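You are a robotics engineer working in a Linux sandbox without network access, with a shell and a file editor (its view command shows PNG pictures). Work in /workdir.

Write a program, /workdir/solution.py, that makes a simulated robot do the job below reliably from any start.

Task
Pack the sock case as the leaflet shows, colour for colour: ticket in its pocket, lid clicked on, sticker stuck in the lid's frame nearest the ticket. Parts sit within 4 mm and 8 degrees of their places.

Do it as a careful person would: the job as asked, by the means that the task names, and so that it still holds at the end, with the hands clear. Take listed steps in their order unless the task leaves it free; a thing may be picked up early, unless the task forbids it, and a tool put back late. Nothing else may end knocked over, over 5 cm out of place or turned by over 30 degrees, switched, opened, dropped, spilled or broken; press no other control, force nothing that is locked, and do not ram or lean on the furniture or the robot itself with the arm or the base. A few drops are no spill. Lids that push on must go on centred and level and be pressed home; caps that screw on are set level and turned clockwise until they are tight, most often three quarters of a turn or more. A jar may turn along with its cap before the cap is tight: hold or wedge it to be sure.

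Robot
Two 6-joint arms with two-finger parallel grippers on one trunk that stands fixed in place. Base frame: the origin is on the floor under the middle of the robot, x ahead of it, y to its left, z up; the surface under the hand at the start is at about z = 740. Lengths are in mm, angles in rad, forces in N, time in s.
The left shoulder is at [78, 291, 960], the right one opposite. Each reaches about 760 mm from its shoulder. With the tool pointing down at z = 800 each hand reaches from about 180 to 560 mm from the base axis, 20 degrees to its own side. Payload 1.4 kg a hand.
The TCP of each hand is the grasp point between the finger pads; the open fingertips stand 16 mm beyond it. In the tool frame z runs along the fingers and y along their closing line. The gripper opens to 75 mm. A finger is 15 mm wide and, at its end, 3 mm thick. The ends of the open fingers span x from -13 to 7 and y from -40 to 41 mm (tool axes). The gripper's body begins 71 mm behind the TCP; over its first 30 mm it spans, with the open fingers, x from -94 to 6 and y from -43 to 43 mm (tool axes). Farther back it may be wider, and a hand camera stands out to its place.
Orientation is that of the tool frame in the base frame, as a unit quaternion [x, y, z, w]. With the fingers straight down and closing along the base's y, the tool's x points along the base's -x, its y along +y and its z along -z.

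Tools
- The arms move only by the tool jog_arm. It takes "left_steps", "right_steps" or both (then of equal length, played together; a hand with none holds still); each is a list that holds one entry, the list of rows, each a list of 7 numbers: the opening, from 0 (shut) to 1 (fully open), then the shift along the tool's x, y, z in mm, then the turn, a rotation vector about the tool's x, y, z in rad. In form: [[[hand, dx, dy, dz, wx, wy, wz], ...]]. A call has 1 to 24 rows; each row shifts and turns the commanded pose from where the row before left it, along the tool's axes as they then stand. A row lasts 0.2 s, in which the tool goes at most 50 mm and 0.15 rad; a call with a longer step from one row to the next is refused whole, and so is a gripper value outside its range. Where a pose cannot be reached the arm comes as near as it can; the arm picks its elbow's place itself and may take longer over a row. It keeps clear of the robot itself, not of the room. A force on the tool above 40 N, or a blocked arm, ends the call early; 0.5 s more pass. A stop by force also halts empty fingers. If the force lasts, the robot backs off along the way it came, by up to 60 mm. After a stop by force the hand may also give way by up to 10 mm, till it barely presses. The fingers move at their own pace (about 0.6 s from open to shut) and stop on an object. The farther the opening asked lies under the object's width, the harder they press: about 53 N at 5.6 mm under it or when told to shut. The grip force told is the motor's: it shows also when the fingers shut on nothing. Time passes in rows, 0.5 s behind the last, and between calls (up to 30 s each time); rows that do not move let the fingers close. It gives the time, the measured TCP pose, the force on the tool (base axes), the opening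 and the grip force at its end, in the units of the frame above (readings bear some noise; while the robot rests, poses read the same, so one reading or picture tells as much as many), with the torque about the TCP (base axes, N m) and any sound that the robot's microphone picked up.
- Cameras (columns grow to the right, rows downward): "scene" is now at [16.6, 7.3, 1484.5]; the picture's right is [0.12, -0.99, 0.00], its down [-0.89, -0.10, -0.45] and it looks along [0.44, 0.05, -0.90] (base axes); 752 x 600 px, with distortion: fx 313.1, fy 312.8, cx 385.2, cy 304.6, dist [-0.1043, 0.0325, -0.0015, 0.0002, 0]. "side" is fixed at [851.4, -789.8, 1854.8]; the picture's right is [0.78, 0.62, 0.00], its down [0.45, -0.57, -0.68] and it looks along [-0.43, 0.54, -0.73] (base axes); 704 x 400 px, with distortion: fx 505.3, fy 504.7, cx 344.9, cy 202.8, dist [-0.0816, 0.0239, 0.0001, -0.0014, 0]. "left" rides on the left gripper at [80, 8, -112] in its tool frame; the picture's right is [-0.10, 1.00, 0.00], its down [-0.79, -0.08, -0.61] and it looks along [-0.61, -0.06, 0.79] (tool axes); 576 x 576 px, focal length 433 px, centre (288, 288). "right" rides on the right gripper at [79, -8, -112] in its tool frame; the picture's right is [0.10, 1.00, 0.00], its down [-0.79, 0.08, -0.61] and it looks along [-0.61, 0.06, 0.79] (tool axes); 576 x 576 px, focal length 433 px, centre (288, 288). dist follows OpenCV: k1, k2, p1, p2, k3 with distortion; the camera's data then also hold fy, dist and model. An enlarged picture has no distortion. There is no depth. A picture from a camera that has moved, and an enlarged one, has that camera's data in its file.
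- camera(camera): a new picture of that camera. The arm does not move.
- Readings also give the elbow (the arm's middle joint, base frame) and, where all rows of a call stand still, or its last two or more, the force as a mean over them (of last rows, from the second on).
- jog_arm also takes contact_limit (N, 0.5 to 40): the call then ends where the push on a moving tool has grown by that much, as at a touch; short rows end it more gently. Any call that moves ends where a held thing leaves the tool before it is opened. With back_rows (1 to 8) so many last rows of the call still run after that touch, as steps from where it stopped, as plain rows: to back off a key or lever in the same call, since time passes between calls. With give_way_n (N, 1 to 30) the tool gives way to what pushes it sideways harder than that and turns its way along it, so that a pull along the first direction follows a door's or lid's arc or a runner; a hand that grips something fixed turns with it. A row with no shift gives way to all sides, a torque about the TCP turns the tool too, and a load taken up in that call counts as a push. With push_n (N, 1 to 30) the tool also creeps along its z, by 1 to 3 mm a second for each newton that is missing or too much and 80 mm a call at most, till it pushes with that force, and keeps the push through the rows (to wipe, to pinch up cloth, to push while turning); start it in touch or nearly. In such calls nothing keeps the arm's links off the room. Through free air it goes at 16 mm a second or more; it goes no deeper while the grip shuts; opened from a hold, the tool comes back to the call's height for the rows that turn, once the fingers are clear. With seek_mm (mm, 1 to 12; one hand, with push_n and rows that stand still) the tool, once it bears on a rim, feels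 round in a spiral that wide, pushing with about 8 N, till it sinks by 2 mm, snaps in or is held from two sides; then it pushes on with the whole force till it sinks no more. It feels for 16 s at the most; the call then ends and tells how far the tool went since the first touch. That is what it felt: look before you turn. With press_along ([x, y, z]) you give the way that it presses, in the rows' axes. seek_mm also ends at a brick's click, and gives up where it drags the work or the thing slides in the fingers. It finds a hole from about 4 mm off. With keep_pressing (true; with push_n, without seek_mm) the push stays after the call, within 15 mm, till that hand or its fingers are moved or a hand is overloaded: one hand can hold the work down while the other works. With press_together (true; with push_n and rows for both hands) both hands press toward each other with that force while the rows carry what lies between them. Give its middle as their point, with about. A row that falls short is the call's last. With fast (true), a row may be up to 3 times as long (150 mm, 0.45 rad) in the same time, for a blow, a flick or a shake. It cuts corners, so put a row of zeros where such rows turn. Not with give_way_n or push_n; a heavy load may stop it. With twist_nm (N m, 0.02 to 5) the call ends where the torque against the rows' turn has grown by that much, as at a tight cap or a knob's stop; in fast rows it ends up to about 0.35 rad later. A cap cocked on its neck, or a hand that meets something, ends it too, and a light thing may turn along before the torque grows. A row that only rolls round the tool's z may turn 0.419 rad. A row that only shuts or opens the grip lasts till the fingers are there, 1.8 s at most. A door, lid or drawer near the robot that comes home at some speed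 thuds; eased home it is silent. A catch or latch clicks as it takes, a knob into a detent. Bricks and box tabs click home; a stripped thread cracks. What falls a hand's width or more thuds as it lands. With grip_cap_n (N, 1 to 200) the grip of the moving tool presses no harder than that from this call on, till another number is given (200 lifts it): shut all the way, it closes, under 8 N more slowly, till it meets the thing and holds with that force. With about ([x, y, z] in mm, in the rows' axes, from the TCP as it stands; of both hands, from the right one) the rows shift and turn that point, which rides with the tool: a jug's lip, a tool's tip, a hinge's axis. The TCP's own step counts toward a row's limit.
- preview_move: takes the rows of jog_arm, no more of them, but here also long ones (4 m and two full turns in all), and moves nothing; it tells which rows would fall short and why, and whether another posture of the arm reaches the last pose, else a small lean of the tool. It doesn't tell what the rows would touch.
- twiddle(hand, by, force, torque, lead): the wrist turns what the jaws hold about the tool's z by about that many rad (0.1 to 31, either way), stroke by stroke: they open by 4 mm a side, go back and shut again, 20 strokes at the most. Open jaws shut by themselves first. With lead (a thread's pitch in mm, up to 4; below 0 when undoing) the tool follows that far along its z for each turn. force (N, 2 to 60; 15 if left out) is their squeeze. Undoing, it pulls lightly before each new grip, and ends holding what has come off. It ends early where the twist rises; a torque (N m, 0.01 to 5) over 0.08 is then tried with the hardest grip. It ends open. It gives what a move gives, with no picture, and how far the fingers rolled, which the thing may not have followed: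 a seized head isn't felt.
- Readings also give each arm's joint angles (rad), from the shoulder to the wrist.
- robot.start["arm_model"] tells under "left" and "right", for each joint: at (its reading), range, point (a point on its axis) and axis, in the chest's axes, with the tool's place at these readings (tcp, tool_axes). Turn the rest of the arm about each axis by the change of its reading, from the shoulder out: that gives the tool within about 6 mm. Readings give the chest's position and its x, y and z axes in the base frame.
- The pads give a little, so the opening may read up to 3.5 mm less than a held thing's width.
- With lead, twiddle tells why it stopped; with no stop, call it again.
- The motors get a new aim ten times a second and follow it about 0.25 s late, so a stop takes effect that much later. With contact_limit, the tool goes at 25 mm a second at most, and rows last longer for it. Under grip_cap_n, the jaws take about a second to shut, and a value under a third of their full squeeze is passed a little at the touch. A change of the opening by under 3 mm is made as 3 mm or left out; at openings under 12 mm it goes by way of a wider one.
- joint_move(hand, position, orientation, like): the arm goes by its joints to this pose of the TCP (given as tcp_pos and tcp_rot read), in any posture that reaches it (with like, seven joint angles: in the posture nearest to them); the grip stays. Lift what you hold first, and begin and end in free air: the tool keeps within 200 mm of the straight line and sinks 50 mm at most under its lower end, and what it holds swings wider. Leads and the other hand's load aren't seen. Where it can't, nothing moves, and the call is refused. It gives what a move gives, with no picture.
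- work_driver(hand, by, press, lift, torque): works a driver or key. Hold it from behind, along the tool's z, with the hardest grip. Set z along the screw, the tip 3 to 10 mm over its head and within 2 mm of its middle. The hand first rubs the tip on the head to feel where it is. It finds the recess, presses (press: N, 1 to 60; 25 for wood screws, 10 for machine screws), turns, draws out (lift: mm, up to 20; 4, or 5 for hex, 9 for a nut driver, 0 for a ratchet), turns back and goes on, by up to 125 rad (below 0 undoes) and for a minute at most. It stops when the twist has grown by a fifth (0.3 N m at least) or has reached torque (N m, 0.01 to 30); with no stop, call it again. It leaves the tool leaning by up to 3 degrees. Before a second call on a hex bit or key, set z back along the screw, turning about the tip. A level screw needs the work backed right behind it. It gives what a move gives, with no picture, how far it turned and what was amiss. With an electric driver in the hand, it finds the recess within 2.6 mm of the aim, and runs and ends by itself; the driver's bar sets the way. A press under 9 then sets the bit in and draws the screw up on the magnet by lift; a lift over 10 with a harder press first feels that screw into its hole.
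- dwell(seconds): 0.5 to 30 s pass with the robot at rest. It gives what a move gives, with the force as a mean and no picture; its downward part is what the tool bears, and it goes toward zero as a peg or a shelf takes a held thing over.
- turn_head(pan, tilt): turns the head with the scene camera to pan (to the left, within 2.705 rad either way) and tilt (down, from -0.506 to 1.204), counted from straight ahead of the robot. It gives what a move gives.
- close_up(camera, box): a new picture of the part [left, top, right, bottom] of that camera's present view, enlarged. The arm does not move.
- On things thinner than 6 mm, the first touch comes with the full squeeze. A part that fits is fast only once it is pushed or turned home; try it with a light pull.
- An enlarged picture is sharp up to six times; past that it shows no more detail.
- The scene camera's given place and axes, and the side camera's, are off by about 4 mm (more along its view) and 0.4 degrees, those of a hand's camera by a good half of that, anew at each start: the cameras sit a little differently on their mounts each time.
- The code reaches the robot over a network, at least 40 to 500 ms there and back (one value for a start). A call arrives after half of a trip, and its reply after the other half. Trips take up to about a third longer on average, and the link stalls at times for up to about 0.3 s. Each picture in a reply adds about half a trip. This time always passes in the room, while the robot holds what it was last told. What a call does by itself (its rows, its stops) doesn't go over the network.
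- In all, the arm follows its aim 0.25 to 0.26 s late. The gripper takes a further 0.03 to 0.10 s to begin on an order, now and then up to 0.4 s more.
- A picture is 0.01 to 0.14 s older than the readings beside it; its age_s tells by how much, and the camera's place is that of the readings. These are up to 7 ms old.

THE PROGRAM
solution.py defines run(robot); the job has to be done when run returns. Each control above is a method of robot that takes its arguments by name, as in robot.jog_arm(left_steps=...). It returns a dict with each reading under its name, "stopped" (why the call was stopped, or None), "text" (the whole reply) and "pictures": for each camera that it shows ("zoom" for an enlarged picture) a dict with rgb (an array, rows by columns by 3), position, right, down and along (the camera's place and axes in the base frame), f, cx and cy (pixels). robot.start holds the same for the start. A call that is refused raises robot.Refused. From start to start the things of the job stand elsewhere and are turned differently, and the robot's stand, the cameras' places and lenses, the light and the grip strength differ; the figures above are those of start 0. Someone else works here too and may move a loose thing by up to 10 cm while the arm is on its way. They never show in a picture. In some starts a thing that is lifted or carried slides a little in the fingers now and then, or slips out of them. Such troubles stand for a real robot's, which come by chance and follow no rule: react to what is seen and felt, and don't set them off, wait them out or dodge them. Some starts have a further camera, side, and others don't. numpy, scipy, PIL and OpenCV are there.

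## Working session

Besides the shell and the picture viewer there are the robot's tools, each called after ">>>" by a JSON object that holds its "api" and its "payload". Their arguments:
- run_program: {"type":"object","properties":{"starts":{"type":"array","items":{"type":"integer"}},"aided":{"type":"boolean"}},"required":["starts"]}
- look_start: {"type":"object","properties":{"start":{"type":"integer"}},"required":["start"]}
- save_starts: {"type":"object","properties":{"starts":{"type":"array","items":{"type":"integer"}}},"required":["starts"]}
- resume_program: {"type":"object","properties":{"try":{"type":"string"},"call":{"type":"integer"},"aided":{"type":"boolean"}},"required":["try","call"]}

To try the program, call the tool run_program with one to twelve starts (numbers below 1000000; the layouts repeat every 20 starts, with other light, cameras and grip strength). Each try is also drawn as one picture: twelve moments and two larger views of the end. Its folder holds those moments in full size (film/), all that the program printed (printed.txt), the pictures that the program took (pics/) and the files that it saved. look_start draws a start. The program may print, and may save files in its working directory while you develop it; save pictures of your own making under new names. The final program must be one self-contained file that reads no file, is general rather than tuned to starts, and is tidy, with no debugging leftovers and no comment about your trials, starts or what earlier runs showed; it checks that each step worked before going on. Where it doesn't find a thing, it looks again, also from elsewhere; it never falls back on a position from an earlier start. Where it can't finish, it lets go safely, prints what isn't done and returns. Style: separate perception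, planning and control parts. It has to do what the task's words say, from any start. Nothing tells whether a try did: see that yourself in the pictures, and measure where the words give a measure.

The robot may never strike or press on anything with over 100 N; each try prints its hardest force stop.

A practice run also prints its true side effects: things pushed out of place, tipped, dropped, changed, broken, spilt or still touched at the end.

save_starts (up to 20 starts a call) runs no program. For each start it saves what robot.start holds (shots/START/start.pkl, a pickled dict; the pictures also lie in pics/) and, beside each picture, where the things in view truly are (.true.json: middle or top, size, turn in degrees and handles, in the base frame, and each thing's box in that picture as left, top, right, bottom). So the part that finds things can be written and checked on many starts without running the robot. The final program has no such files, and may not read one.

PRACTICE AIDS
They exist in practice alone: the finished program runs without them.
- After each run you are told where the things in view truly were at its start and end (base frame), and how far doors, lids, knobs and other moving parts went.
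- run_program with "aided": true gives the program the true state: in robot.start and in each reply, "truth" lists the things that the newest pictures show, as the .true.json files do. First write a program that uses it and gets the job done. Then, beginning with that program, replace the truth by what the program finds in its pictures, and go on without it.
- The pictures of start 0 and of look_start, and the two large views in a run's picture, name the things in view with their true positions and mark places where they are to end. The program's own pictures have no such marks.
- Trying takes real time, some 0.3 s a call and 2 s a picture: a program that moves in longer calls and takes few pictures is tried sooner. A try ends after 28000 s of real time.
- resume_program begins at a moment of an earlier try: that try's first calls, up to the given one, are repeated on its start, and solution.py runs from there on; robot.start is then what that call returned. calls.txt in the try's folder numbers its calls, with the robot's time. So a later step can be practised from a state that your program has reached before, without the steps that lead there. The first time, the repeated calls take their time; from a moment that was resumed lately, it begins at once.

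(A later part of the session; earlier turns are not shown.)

View /workdir/view/a.png

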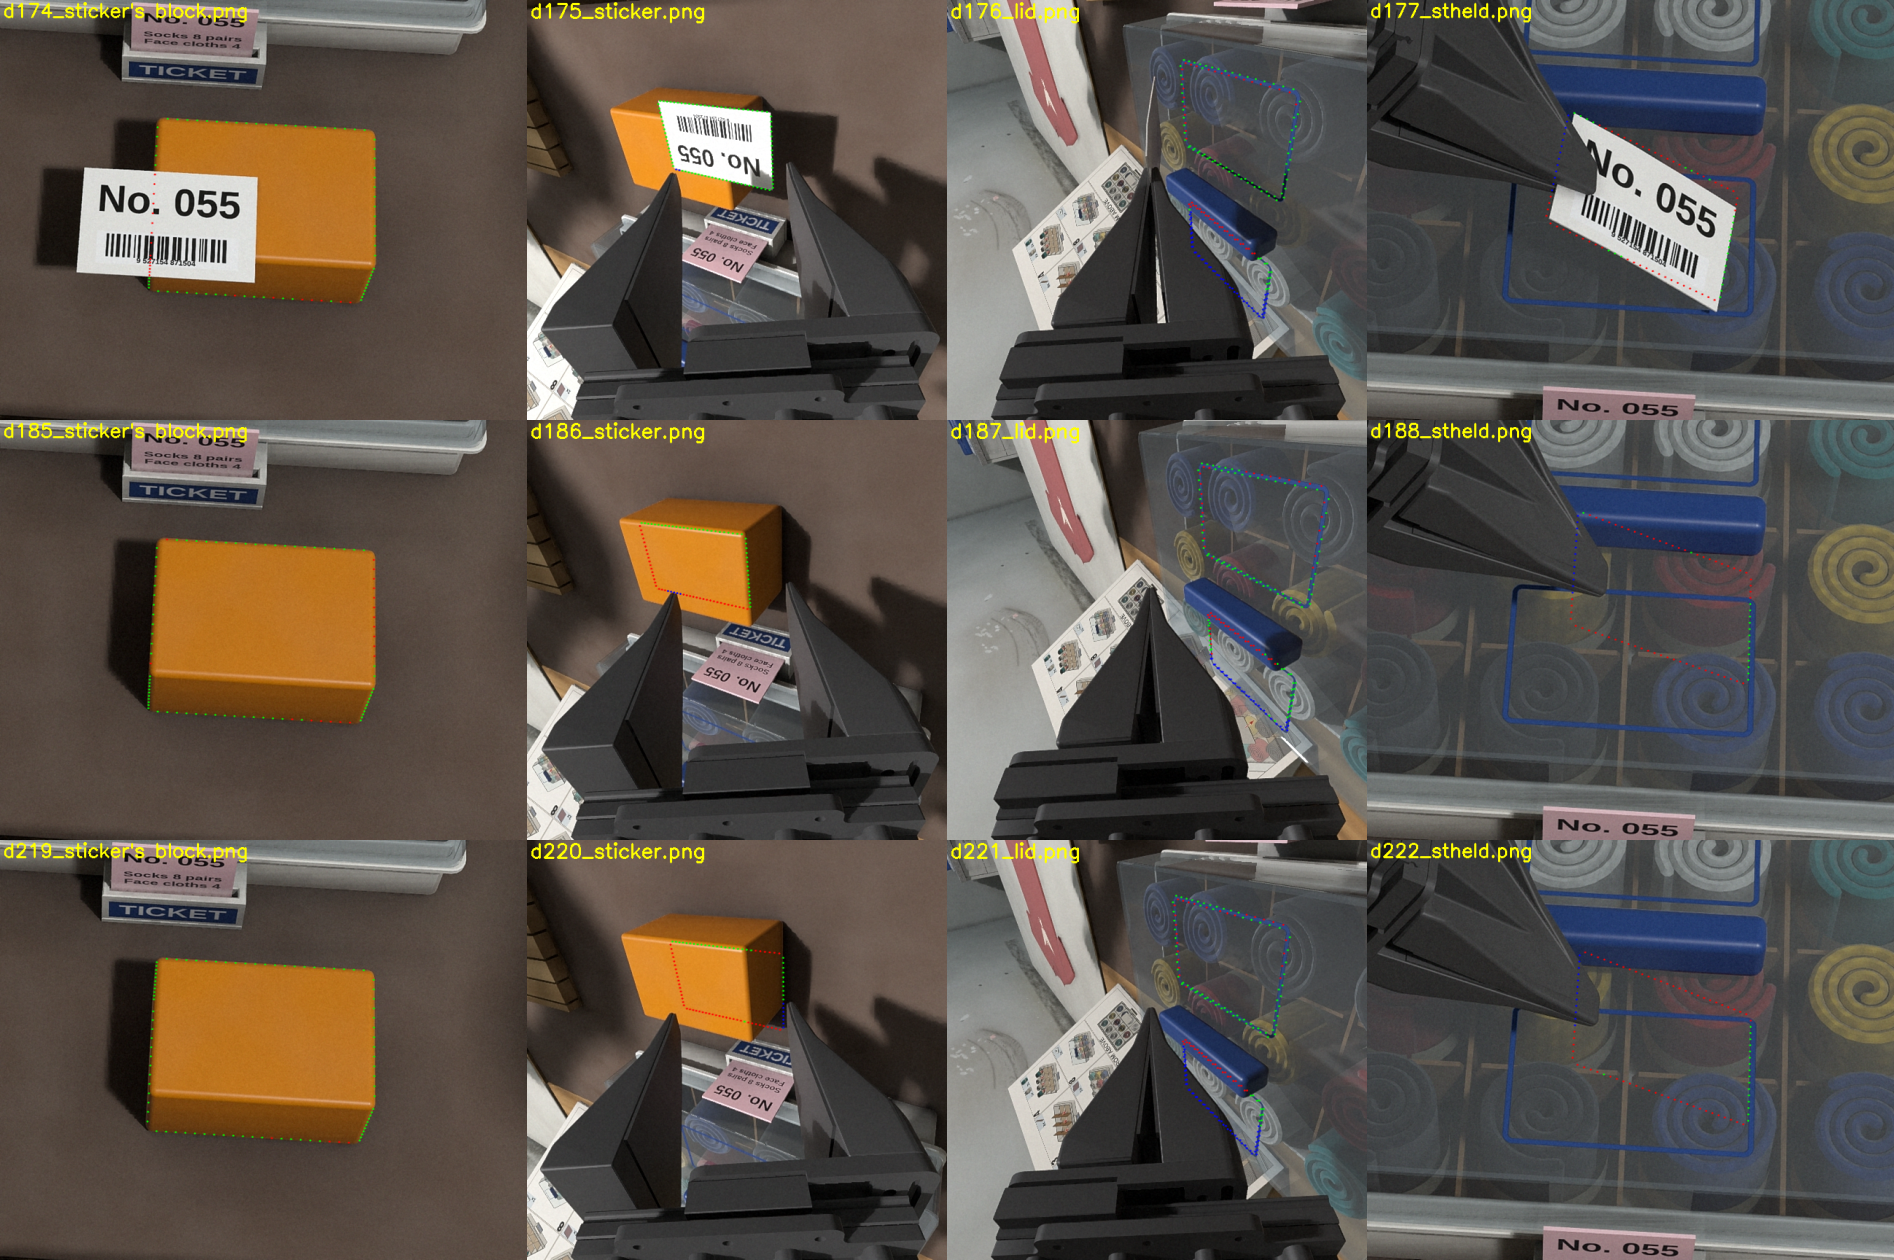

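```bash
cd /workdir && wc -l src/*.py && cat src/n_lid.py
```

```text
   102 src/a_geometry.py
    71 src/b_kinematics.py
   270 src/c_view.py
   192 src/d_shapes.py
   223 src/e_rolls.py
    57 src/f_calibration.py
   260 src/g_planning.py
   328 src/h_control.py
   317 src/j_bench.py
   175 src/k_job.py
   282 src/l_cards.py
   218 src/m_rolls.py
   279 src/n_lid.py
    71 src/o_run.py
  2845 total
class LidStep:
    """The lid goes over the nearest corner of the case first, then down level, and is pressed home.

    If it has come down wrongly it is laid aside, and the steps in contents are gone over again.
    """

    name = "the lid clicked on"

    def __init__(self, bench, contents):
        self.bench, self.contents = bench, contents
        self.home, self.clicks = None, 0
        self.upset = self.clicked = False

    def take(self):
        bench = self.bench
        self.home = bench.lid if self.home is None else self.home
        bench.find_case()
        bench.find_lid()
        if self.on_case():
            return None
        if bench.lid[2, 3] > MAT + 6:
            self.lay_aside(self.grasp(self.home))
        if self.upset:
            if not all(perform(bench, step) for step in self.contents):
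                raise Trouble("what is in the case isn't in order")
            self.upset = False
            bench.find_lid()
        return self.grasp(bench.case @ shift(z=LID_SEAT))

    def grasp(self, target):
        bench = self.bench
        target = turned_like(target, bench.lid)
        move, lean = None, 0.0
        for angle in np.arange(0, 25, 6) * DEG:
            other = plan_lid(bench.arms, bench.lid, target, bench.obstacles(), angle)
            if move is None or move.merit < 0.25 and other.merit > move.merit + 0.1:
                move, lean = other, angle
        arm, tip = feasible(move, "lid").arm, tipping(bench.lid, lean)
        print("  lean", lean / DEG)  #D
        grasp = inverse(bench.lid @ tip) @ move.pick
        arm.grip(HANDLE_GAP)
        arm.travel(raised(move.pick, 55), TRAVEL_HEIGHT)
        lid = bench.sight_lid(arm) @ tip
        hand = close_on(arm, lid @ grasp, lid, HANDLE_WIDTHS, "lid's handle", within=(1, 2, 1.2, 0.8, 0.8, 0.8))
        return Load(arm, pinched(hand, lid, grasp), inverse(bench.case) @ target, HANDLE_WIDTHS)

    def lay_aside(self, load):
        arm, place = load.arm, turned_like(self.home, load.pose)
        self.upset = True
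        arm.carry(raised(load.hand(place), 25), raised(load.hand(place), CASE_RIM + 40)[2, 3])
        arm.move(raised(load.hand(place), -3), step=4, free=False)
        arm.relax()
        arm.grip(HANDLE_GAP)
        self.bench.lid = place
        arm.rise(35)

    def put(self, load):
        try:
            if not any(self.fit_on(load, out, push) for out, push in ((4.5, 5), (5.5, 2.5), (4, 3.5), (6, 6))):
                raise Trouble("the lid rests on the case's rim")
        except Trouble:
            if load.kept():
                self.lay_aside(load)
            raise
        self.press_home(load)

    def aim(self, load, case, out, height, rise):
        """The hand with the lid's leading corner that far out and over the rim, its neighbours higher by rise."""
        signs = np.sign(apply(inverse(case), load.arm.kinematics.base)) * (1, 1, 0)
        corner = pose(p=signs * (*CASE_OUTER, 0) + Z * LID_SEAT)
        tilt = rise / 2 * np.array([-signs[1] / CASE_OUTER[1], signs[0] / CASE_OUTER[0], 0])
        return load.hand(case @ pose(p=out * signs + Z * (CASE_RIM - LID_SEAT + height)) @ corner
                         @ turn(tilt) @ inverse(corner) @ load.place)

    def sight_case(self, load):
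        """The case's pose by the hand's reckoning; the head's camera, which shows the lid over it, has a say."""
        bench, view = self.bench, load.arm.look()
        load.check(view, LID, "lid", (2, 0.5, 1.5, 0.6, 1.5, 0.6))
        case = bench.sight_case(load.arm, view, least=0)
        lid = bench.case @ inverse(case) @ load.pose
        fit = locate(bench.scene.look(lid, LID_HALF), LID, lid, spread(4, 4, 4, 1, 1, 0.7), draws=4000)
        off = (fit.T - lid)[:3, 3] * (1, 1, 0) * (fit.share > 0.4)
        print("   head", round(fit.share, 2), xyt(inverse(lid) @ fit.T))  #D
        return pose(p=-off * max(0.0, 1 - 1.5 / (np.linalg.norm(off) + 1e-6))) @ case

    def fit_on(self, load, out, push):
        """Hooks the leading corner over the rim and lowers the rest; False if the lid stays on the rim."""
        arm, centre = load.arm, load.held[:3, 3]
        over = self.aim(load, self.bench.case, 0, 32, 0)
        arm.carry(over, over[2, 3] + 8)
        case = self.sight_case(load)
        self.clicks = arm.clicks

        def aim(*where):
            return self.aim(load, case, *where)

        def corners():
            print("   lid at", xyt(inverse(case) @ load.pose @ inverse(load.place) @ shift(z=LID_SEAT)) - (0, 0, LID_SEAT, 0, 0, 0), arm.force)  #D
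            return apply(inverse(case @ load.place) @ load.pose, lattice((-90, 90), (-120, 120), (0,)))[:, 2]

        arm.move(aim(out, 4, 11), step=5)
        arm.settle(aim(out, 4, 11), (0.8, 0.8, 1.2, 0.4, 0.4, 0.25), centre, case)
        arm.move(aim(out, -8, 11), step=3, free=False)
        arm.settle(aim(out, -8, 11), (1.2, 1.2, 1.2, 0.5, 0.5, 0.3), centre, case, 3)
        if corners().min() > CASE_RIM - LID_SEAT - 2.5:
            return False
        arm.move(aim(1.5, -13, 11), aim(-push, -16, 11), step=2.5, free=False)
        if corners().min() > CASE_RIM - LID_SEAT - 3:
            return False
        arm.move(aim(1 - push, -15, 0), step=2, free=False)
        for wiggle in (0, 1, 1.8):
            arm.move(*[aim(-3, -15, 0) @ load.held @ level(*wiggle * np.array(way)) @ inverse(load.held)
                       for way in ((3, 0, 0, DEG), (0, 3, 0, -DEG), (-3, 0, 0, DEG), (0, -3, 0, -DEG)) if wiggle],
                     aim(-1.5, -14, 0), step=2, free=False)
            if corners().max() < 10 or arm.clicks > self.clicks:
                return True
        return False

    def press_home(self, load):
        arm = load.arm
        try:
            arm.press(35 if arm.clicks == self.clicks else 12, load.held[:3, 3])
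        finally:
            self.clicked = arm.clicks > self.clicks
            print("   snap", self.clicked, arm.force)  #D
            self.bench.lid = self.bench.case @ load.place
            arm.grip(HANDLE_GAP)
        arm.rise(35)

    def on_case(self):
        off = inverse(self.bench.case) @ self.bench.lid
        print("  lid", xyt(off))  #D
        return self.clicked and np.linalg.norm(off[:3, 3] - Z * LID_SEAT) < 9

    def done(self):
        self.bench.find_case()
        self.bench.find_lid()
        return self.on_case()


class StickerStep:
    """The sticker is peeled off its block by its free end, laid far end first, and pressed."""

    name = "the sticker stuck in its frame"
    PEEL_TILT, LAY_TILT, FREE = 60 * DEG, 30 * DEG, 55.0
    DROOP = level(-1.6, 2.8, 0, -2 * DEG)  # what the head's camera makes of the far end's hanging down

    def __init__(self, bench):
        self.bench = bench
        self.laid = self.pressed = False

    def frame(self, lid):
        """The lid's frame that is nearest the ticket, in the case's sense."""
        return turned_like(lid, self.bench.case) @ shift(-FRAME_X, 0, LID_TOP)

    def take(self):
        bench, arm = self.bench, self.bench.left
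        if self.laid:
            if not self.pressed:
                self.press()
            return None
        bench.find_lid()
        bench.find_block()
        source = locate(bench.shown, STICKER, bench.block @ STICKER_ON_BLOCK, spread(4, 4, yaw=3)).T
        print("  sticker", xyt(inverse(bench.block) @ source))  #D

        def hand(y, z, gap):
            return scooping(source, self.PEEL_TILT, y, z, gap)

        arm.grip(STICKER_GAP)
        arm.travel(hand(48, 22, STICKER_GAP), TRAVEL_HEIGHT + 30)
        source = bench.sight(arm, arm.look(), STICKER, source, spread(2, 2, 1, yaw=1), "sticker", 0.5).T
        arm.move(hand(44, 8, STICKER_GAP), hand(31, -14, STICKER_GAP), step=5)
        arm.settle(hand(28, -14, STICKER_GAP), (1.2, 1.2, 1.5, 1.5, 1.5, 1.5))
        arm.move(hand(27, -4, 42), hand(22, 2, 30), step=4, gap=30, free=False, grip_cap_n=20)
        arm.move(hand(15, 7, 0), step=4, gap=0, free=False)
        arm.grip(0, 20)
        print("   gap", arm.gap, xyt(inverse(hand(15, 7, 0)) @ arm.pose))  #D
        arm.move(hand(4, 25, 0), hand(-6, 44, 0), hand(0, 75, 0), step=4, free=False)
        return Load(arm, inverse(scooping(np.eye(4), 0, self.FREE - STICKER_HALF[1], 0, 0)), None, PAPER_WIDTHS)

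    def aim(self, load, frame, height, free=None):
        """The hand with the sticker tipped up about its far end, or with only a free length off the lid."""
        far, lying = shift(y=-STICKER_HALF[1]), 0 if free is None else self.FREE - free
        return load.hand(frame @ shift(0, lying, height) @ far @ turn(X * self.LAY_TILT)
                         @ shift(y=-lying) @ inverse(far))

    def error(self, load, frame, shape, T):
        """How the sticker, expected at T, lies off in the frame's plane, as the head's camera shows it.

        frame and T are poses by the hand's reckoning.
        """
        bench = self.bench
        shown = self.frame(bench.lid)
        view, true = bench.scene.look(shown @ shift(z=-10), (60, 80), 60), shown @ inverse(frame)
        cover_gripper(view, true @ load.arm.pose, 0)
        fit = locate(view, shape, true @ T, spread(3, 3, yaw=2.5, axes=shown), draws=2000)
        print("   sticker off", round(fit.share, 2), fit.count, xyt(inverse(shown) @ fit.T @ inverse(true @ T) @ shown), xyt(inverse(frame) @ T))  #D
        dump("stheld", view, (shape, fit.T))  #D
        if fit.share < 0.4 * bench.strictness:
            load.unseen += 1
            raise Trouble("the sticker isn't seen in the hand")
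        return inverse(shown) @ fit.T @ inverse(true @ T) @ shown

    def put(self, load):
        bench, arm = self.bench, load.arm
        arm.travel(self.aim(load, self.frame(bench.lid), 25), TRAVEL_HEIGHT)
        frame = target = self.frame(bench.sight_lid(arm, 0.4))
        tip = apply(load.held, (0, -STICKER_HALF[1], 0))
        arm.move(self.aim(load, frame, 6), step=4)
        target = frame @ inverse(self.error(load, frame, STICKER, load.pose)) @ self.DROOP
        for tolerance in np.linspace(1.7, 3.3, 12):
            arm.settle(self.aim(load, target, 6), (0.7, 0.7, 1.2, 1, 1, 0.7), tip, tries=6)
            arm.move(self.aim(load, target, -1), self.aim(load, target, 0, 20), step=2.5, free=False)
            stray = inverse(target) @ arm.pose @ inverse(self.aim(load, target, 0, 20)) @ target
            print("   lying", xyt(stray))  #D
            off = self.error(load, frame, STICKER_END, frame)
            if np.linalg.norm(off[:2, 3]) < tolerance and abs(heading(off)) < 2 * tolerance * DEG:
                self.let_go(arm, frame)
                return self.press()
            arm.move(self.aim(load, target, 0), self.aim(load, target, 14), step=3, free=False)
            target = target @ inverse(off) @ level(*0.6 * stray[:2, 3], 0, 0.6 * heading(stray))
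            arm.move(self.aim(load, target, 6), step=3, free=False)
        raise Trouble("the sticker doesn't come to lie in its frame")

    def let_go(self, arm, frame):
        """The other hand holds the far end down, so that the glue comes off the finger and not off the lid."""
        bench = self.bench
        spot = apply(self.frame(bench.lid), (0, -24, 0))
        move = feasible(plan_press([bench.right], spot, spot, bench.obstacles() + hand_obstacles(arm.pose)),
                        "fingertips onto the sticker")
        helper = move.arm
        helper.grip(0)
        helper.travel(raised(move.pick, 40), TRAVEL_HEIGHT)
        helper.move(raised(move.pick, 12), step=6)
        helper.settle(raised(move.pick, 12), (2, 2, 2, 3, 3, 3), tries=4)
        helper.move(raised(move.pick, -15), step=3, free=False)
        print("   holding", xyt(inverse(move.pick) @ helper.pose)[:3], helper.force)  #D
        bench.scene.look(self.frame(bench.lid), (120, 200), 150)  #D
        arm.grip(14)
        self.laid = True
        arm.move(frame @ shift(0, 28, 4) @ inverse(frame) @ arm.pose, step=3, free=False)
        clear = frame @ shift(y=30) @ inverse(frame) @ arm.pose
        arm.move(arm.highest(clear, clear[2, 3] + 50), free=False)
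        helper.move(raised(move.pick, 40), step=8, free=False)
        helper.grip(CARD_GAP)
        bench.stand_back(); self.done()  #D

    def press(self):
        """Presses the sticker down with the shut fingertips, from its far end to its near one."""
        bench = self.bench
        bench.stand_back()
        frame = self.frame(bench.lid)
        spots = apply(frame, [(9 * (-1) ** k, y, 0) for k, y in enumerate(np.linspace(-30, 30, 9))])
        move = feasible(plan_press(bench.arms, spots[0], spots[-1], bench.obstacles()), "fingertips onto the sticker")
        arm = move.arm
        arm.grip(0)
        arm.travel(raised(move.pick, 40), TRAVEL_HEIGHT)
        seen = bench.sight_lid(arm, 0.3) @ inverse(bench.lid)
        for spot in spots:
            hand = seen @ pose(p=spot - spots[0]) @ move.pick
            arm.move(raised(hand, 9), step=8, free=False)
            arm.move(raised(hand, -13), step=4, free=False)
            print("   pressed", xyt(inverse(hand) @ arm.pose)[:3], arm.force)  #D
            arm.move(raised(hand, 12), step=8, free=False)
        arm.move(raised(arm.pose, 30), free=False)
        self.pressed = True
        arm.grip(CARD_GAP)

    def done(self):
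        bench = self.bench
        bench.find_lid()
        frame = self.frame(bench.lid)
        fit = locate(bench.shown, STUCK_STICKER, frame, spread(4, 4, yaw=4))
        off = inverse(frame) @ fit.T
        print("  sticker", round(fit.share, 2), xyt(off))  #D
        dump("stuck", bench.shown, (STUCK_STICKER, fit.T))  #D
        return (self.pressed and fit.share > 0.4 and np.linalg.norm(off[:2, 3]) < 4
                and abs(heading(off)) < 8 * DEG)
```

```bash
cd /workdir && cat src/k_job.py src/o_run.py
```

```text
class Load:
    """A thing in a hand: its pose there, its place in the case's frame, and where it was taken."""

    def __init__(self, arm, held, place, widths):
        self.arm, self.held, self.place, self.thinnest = arm, held, place, widths[0]
        self.as_taken, self.source = held, arm.pose
        self.unseen = 0

    @property
    def pose(self):
        return self.arm.pose @ self.held

    def kept(self):
        """Paper is too thin to be felt; it counts as lost when it has twice not been seen."""
        return self.arm.holds() and self.arm.gap >= self.thinnest and (self.thinnest > 0 or self.unseen < 2)

    def hand(self, T):
        """The hand's pose that brings the thing to T."""
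        return T @ inverse(self.held)

    def check(self, view, shape, what, slip, least=0.5):
        """Measures anew where the thing lies in the hand; slip is its doubt in the hand's axes.

        It may have slid farther between the pads, but only a slide across the line of sight shows.
        """
        if not self.kept():
            raise Trouble(f"the {what} has slipped out of the {self.arm.side} hand")
        hand = self.arm.pose
        T = hand @ self.as_taken
        across = np.cross(hand[:3, 1], T[:3, 3] - view.eye)
        root = spread(*slip, axes=hand)
        wide = combined(root, spread(pitch=3 * slip[4], axes=hand), np.c_[np.r_[7 * unit(across), 0, 0, 0]])
        fit, slid = (locate(view, shape, T, carry((T - hand)[:3, 3]) @ doubt, draws=2500, first=10)
                     for doubt in (root, wide))
        print("   held", round(fit.share, 2), round(fit.score), xyt(inverse(T) @ fit.T), "|", round(slid.share, 2), round(slid.score), xyt(inverse(T) @ slid.T))  #D
        if slid.score > fit.score + 7:
            fit = slid
        dump("held", view, (shape, fit.T))  #D
        if fit.share < least:
            self.unseen += 1
            raise Trouble(f"the {what} isn't seen in the {self.arm.side} hand")
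        self.held = inverse(hand) @ fit.T

    def check_pivot(self, view, shape, slip, share, least):
        """Measures by how much a card has turned in its own plane, about the pads.

        The turn counts if that share of the edges agrees and it is at least that many degrees.
        """
        T, pads = self.pose, pose(p=apply(inverse(self.held), 8 * Z))
        fit = locate(view, shape, T, carry((T - T @ pads)[:3, 3]) @ spread(*slip, T), draws=1500, first=8)
        angle = rotvec((inverse(T) @ fit.T)[:3, :3])[0]
        print("   pivot", slip[0], round(fit.share, 2), fit.count, xyt(inverse(T) @ fit.T))  #D
        if slip[0] > 0.2: dump("pivot", view, (shape, fit.T))  #D
        if fit.share > share and abs(angle) > least * DEG:
            turned = pads @ turn(X * angle) @ inverse(pads)
            self.held, self.as_taken = self.held @ turned, self.as_taken @ turned

    def put_back(self):
        self.arm.travel(raised(self.source, 45), TRAVEL_HEIGHT + 30)
        self.arm.move(raised(self.source, 2), step=5, free=False)
        self.arm.grip(self.arm.gap + 14)
        self.arm.move(raised(self.source, 45), step=10, free=False)


def feasible(move, what):
    print("  plan", what, move.arm.side, round(move.merit, 2), "pitch", round(np.arccos(np.clip(-move.pick[2, 2], -1, 1)) / DEG))  #D
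    if move.merit <= -0.1:
        raise Trouble(f"no hand can move the {what}")
    return move


def close_on(arm, T, axes, widths, what, force=200.0, within=(0.8, 2, 1.5, 1.5, 0.7, 0.6)):
    """Lowers the open hand to a grasp and shuts it; returns where it stood just before."""
    opened = arm.opening * arm.FULL_GAP
    arm.move(raised(T, 22), step=10)
    arm.settle(raised(T, 22), 2 * np.array(within), axes=axes, tries=4)
    arm.move(T, step=8)
    if (arm.pose - T)[2, 3] < 7:
        arm.settle(T, within, axes=axes, tries=7)
    if np.linalg.norm(difference(arm.pose, T)[:3]) > 5:
        arm.failures.append(T)
        raise Trouble(f"the fingers don't get round the {what}")
    before = arm.pose
    arm.grip(0, force)
    print("   gap", arm.gap, xyt(inverse(T) @ arm.pose))  #D
    if not widths[0] < arm.gap < widths[1]:
        arm.grip(opened)
        raise Trouble(f"the fingers missed the {what}")
    return before


def pinched(hand, T, grasp):
    """The pose in the hand of a thing at T, which the shutting fingers centre and square up."""
    off = difference(grasp, inverse(T) @ hand)
    return inverse(displaced(grasp, off * (0, 1, 1, 1, 0, 0)))


class Preparation:
    """Finds the things, learns the arms' errors, and slides within reach what lies beyond it."""

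    name = "the things found and within reach"

    def __init__(self, bench):
        self.bench, self.calibrated = bench, []
        self.slides = None

    def take(self):
        bench = self.bench
        bench.find_case()
        bench.find_rack()
        bench.find_lid()
        bench.find_block()
        bench.find_rolls()
        for arm in bench.arms:
            if arm not in self.calibrated:
                bench.calibrate(arm)
                self.calibrated.append(arm)
                bench.park(arm)
        if self.slides is None:
            self.slides = plan_room(bench.arms, bench.case, bench.lid, bench.rack, bench.block,
                                    bench.obstacles())
        while self.slides:
            what, start, goal = self.slides[0]
            now = {"case": self.slide_case, "lid": self.slide_lid, "rack": self.slide_rack}[what](goal)
            if abs((goal - now)[:2, 3] @ unit((goal - start)[:2, 3])) > 8 and bench.strictness == 1:
                raise Trouble(f"the {what} hasn't slid as far as it should")
            self.slides.pop(0)

    def slide(self, move, sight, T, gap, widths, lift, what):
        """Slides a thing at T over the mat."""
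        arm = feasible(move, what).arm
        arm.grip(gap)
        arm.travel(raised(move.pick, 45), TRAVEL_HEIGHT)
        seen = sight(arm) @ inverse(T)
        close_on(arm, seen @ move.pick, np.eye(4), widths, what, within=(1.5, 1.5, 1.5, 2, 2, 2))
        try:
            arm.drag(seen @ move.place, lift)
            print("   slid", xyt(inverse(seen @ move.place) @ arm.pose))  #D
        finally:
            arm.grip(gap)
        arm.rise(30)
        self.bench.park(arm)

    def slide_case(self, goal):
        bench = self.bench
        self.slide(plan_case_slide(bench.arms, bench.case, goal, bench.obstacles()),
                   lambda arm: bench.sight_case(arm, arm.look()), bench.case, RIM_GAP, (0.5, 6), 1.5, "case")
        bench.case = goal
        bench.find_case()
        return bench.case

    def slide_lid(self, goal):
        bench = self.bench
        self.slide(plan_lid(bench.arms, bench.lid, goal, bench.obstacles()),
                   bench.sight_lid, bench.lid, HANDLE_GAP, HANDLE_WIDTHS, 3.0, "lid")
        bench.lid = goal
        bench.find_lid()
        return bench.lid

    def slide_rack(self, goal):
        """Only across its slots does the rack go with a divider."""
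        bench = self.bench
        goal = bench.rack @ shift((inverse(bench.rack) @ goal)[0, 3])
        self.slide(plan_rack_slide(bench.arms, bench.rack, bench.racked[1], goal, bench.obstacles()),
                   lambda arm: bench.sight_rack(arm, arm.look()), bench.rack, CARD_GAP, DIVIDER_WIDTHS, 4.5, "rack")
        bench.rack = goal
        bench.find_rack()
        return bench.rack

    def done(self):
        return self.slides == []


def leaflet_steps(bench):
    """The steps in the leaflet's order; its rows of rolls run from the back, each from the left."""
    rows = (("teal", "white", "white", "teal"), ("red", "yellow", "red", "yellow"),
            ("black", "black", "blue", "blue"))
    steps = [Preparation(bench)]
    steps += [DividerStep(bench, card, level(x, 0, CASE_FLOOR), 38)
              for card, x in zip(LONG_DIVIDERS, (29, -29))]
    steps += [DividerStep(bench, card, level(0, y, CASE_FLOOR, np.pi / 2), 27)
              for card, y in zip(SHORT_DIVIDERS, (58, 0, -58))]
    cells = [(colour, shift(x, y, CASE_FLOOR + ROLL_HALF))
             for x, row in zip((58, 0, -58), rows) for y, colour in zip((87, 29, -29, -87), row)]
    contents = [RollsStep(bench, cells), TicketStep(bench)]
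    return steps + contents + [LidStep(bench, contents), StickerStep(bench)]


def perform(bench, step):
    """Takes, puts and looks till the step is seen to be done; after trouble it looks afresh."""
    load, troubles = None, 0
    setbacks = Trouble, bench.robot.Refused, ValueError, IndexError  # the last two: a fit without data
    for _ in range(4 if isinstance(step, RollsStep) else 10):
        bench.strictness = 1.0 if troubles < 2 else 0.65
        try:
            if load is not None and load.kept():
                bench.stand_back()
                bench.find_case()
            else:
                bench.open_hands()
                bench.stand_back()
                load = step.take()
            if load is not None:
                step.put(load)
            bench.stand_back()
            if step.done():
                return True
        except setbacks as trouble:
            print(f"Working on {step.name}: {trouble}")
            troubles += 1
    try:
        if load is not None and load.kept():
            load.put_back()
        bench.open_hands()
        bench.stand_back()
    except setbacks as trouble:
        print(f"Clearing the hands: {trouble}")
    return False


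def run(robot):
    bench = Bench(robot)
    steps = leaflet_steps(bench)
    import pickle; pickle.dump(robot.start, open("start.pkl", "wb"))  #D
    for index, step in enumerate(steps):
        label = index + 12 * (index > 6)  #D
        if ONLY and label not in ONLY: continue  #D
        print("==", label, step.name, max(a.time for a in bench.arms))  #D
        keep(bench, steps[6], label)  #D
        if not perform(bench, step):
            print("Not done:", "; ".join(dict.fromkeys(step.name for step in steps[index:])))
            return
    print("The case is packed.")


ONLY = None  #D
def keep(bench, rolls, index):  #D
    import pickle  #D
    skip = ("robot", "kinematics", "calibration", "trail")  #D
    arms = [({k: v for k, v in a.__dict__.items() if k not in skip}, {k: v for k, v in a.calibration.__dict__.items() if k not in skip}, a.trail.__dict__) for a in bench.arms]  #D
    state = {k: v for k, v in bench.__dict__.items() if k not in ("robot", "left", "right", "arms", "scene", "racked", "loose", "shown")}  #D
    state["rolls"] = [(s.released and (s.released[0].side, *s.released[1:]), s.sense, s.tolerance) for s in rolls.cells]  #D
    state["drift"], state["white"] = rolls.drift, bench.scene.white  #D
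    pickle.dump((arms, state, bench.scene.correction, [c.slot for c in bench.racked], max(a.time for a in bench.arms)), open("state%02d.pkl" % index, "wb"))  #D
```

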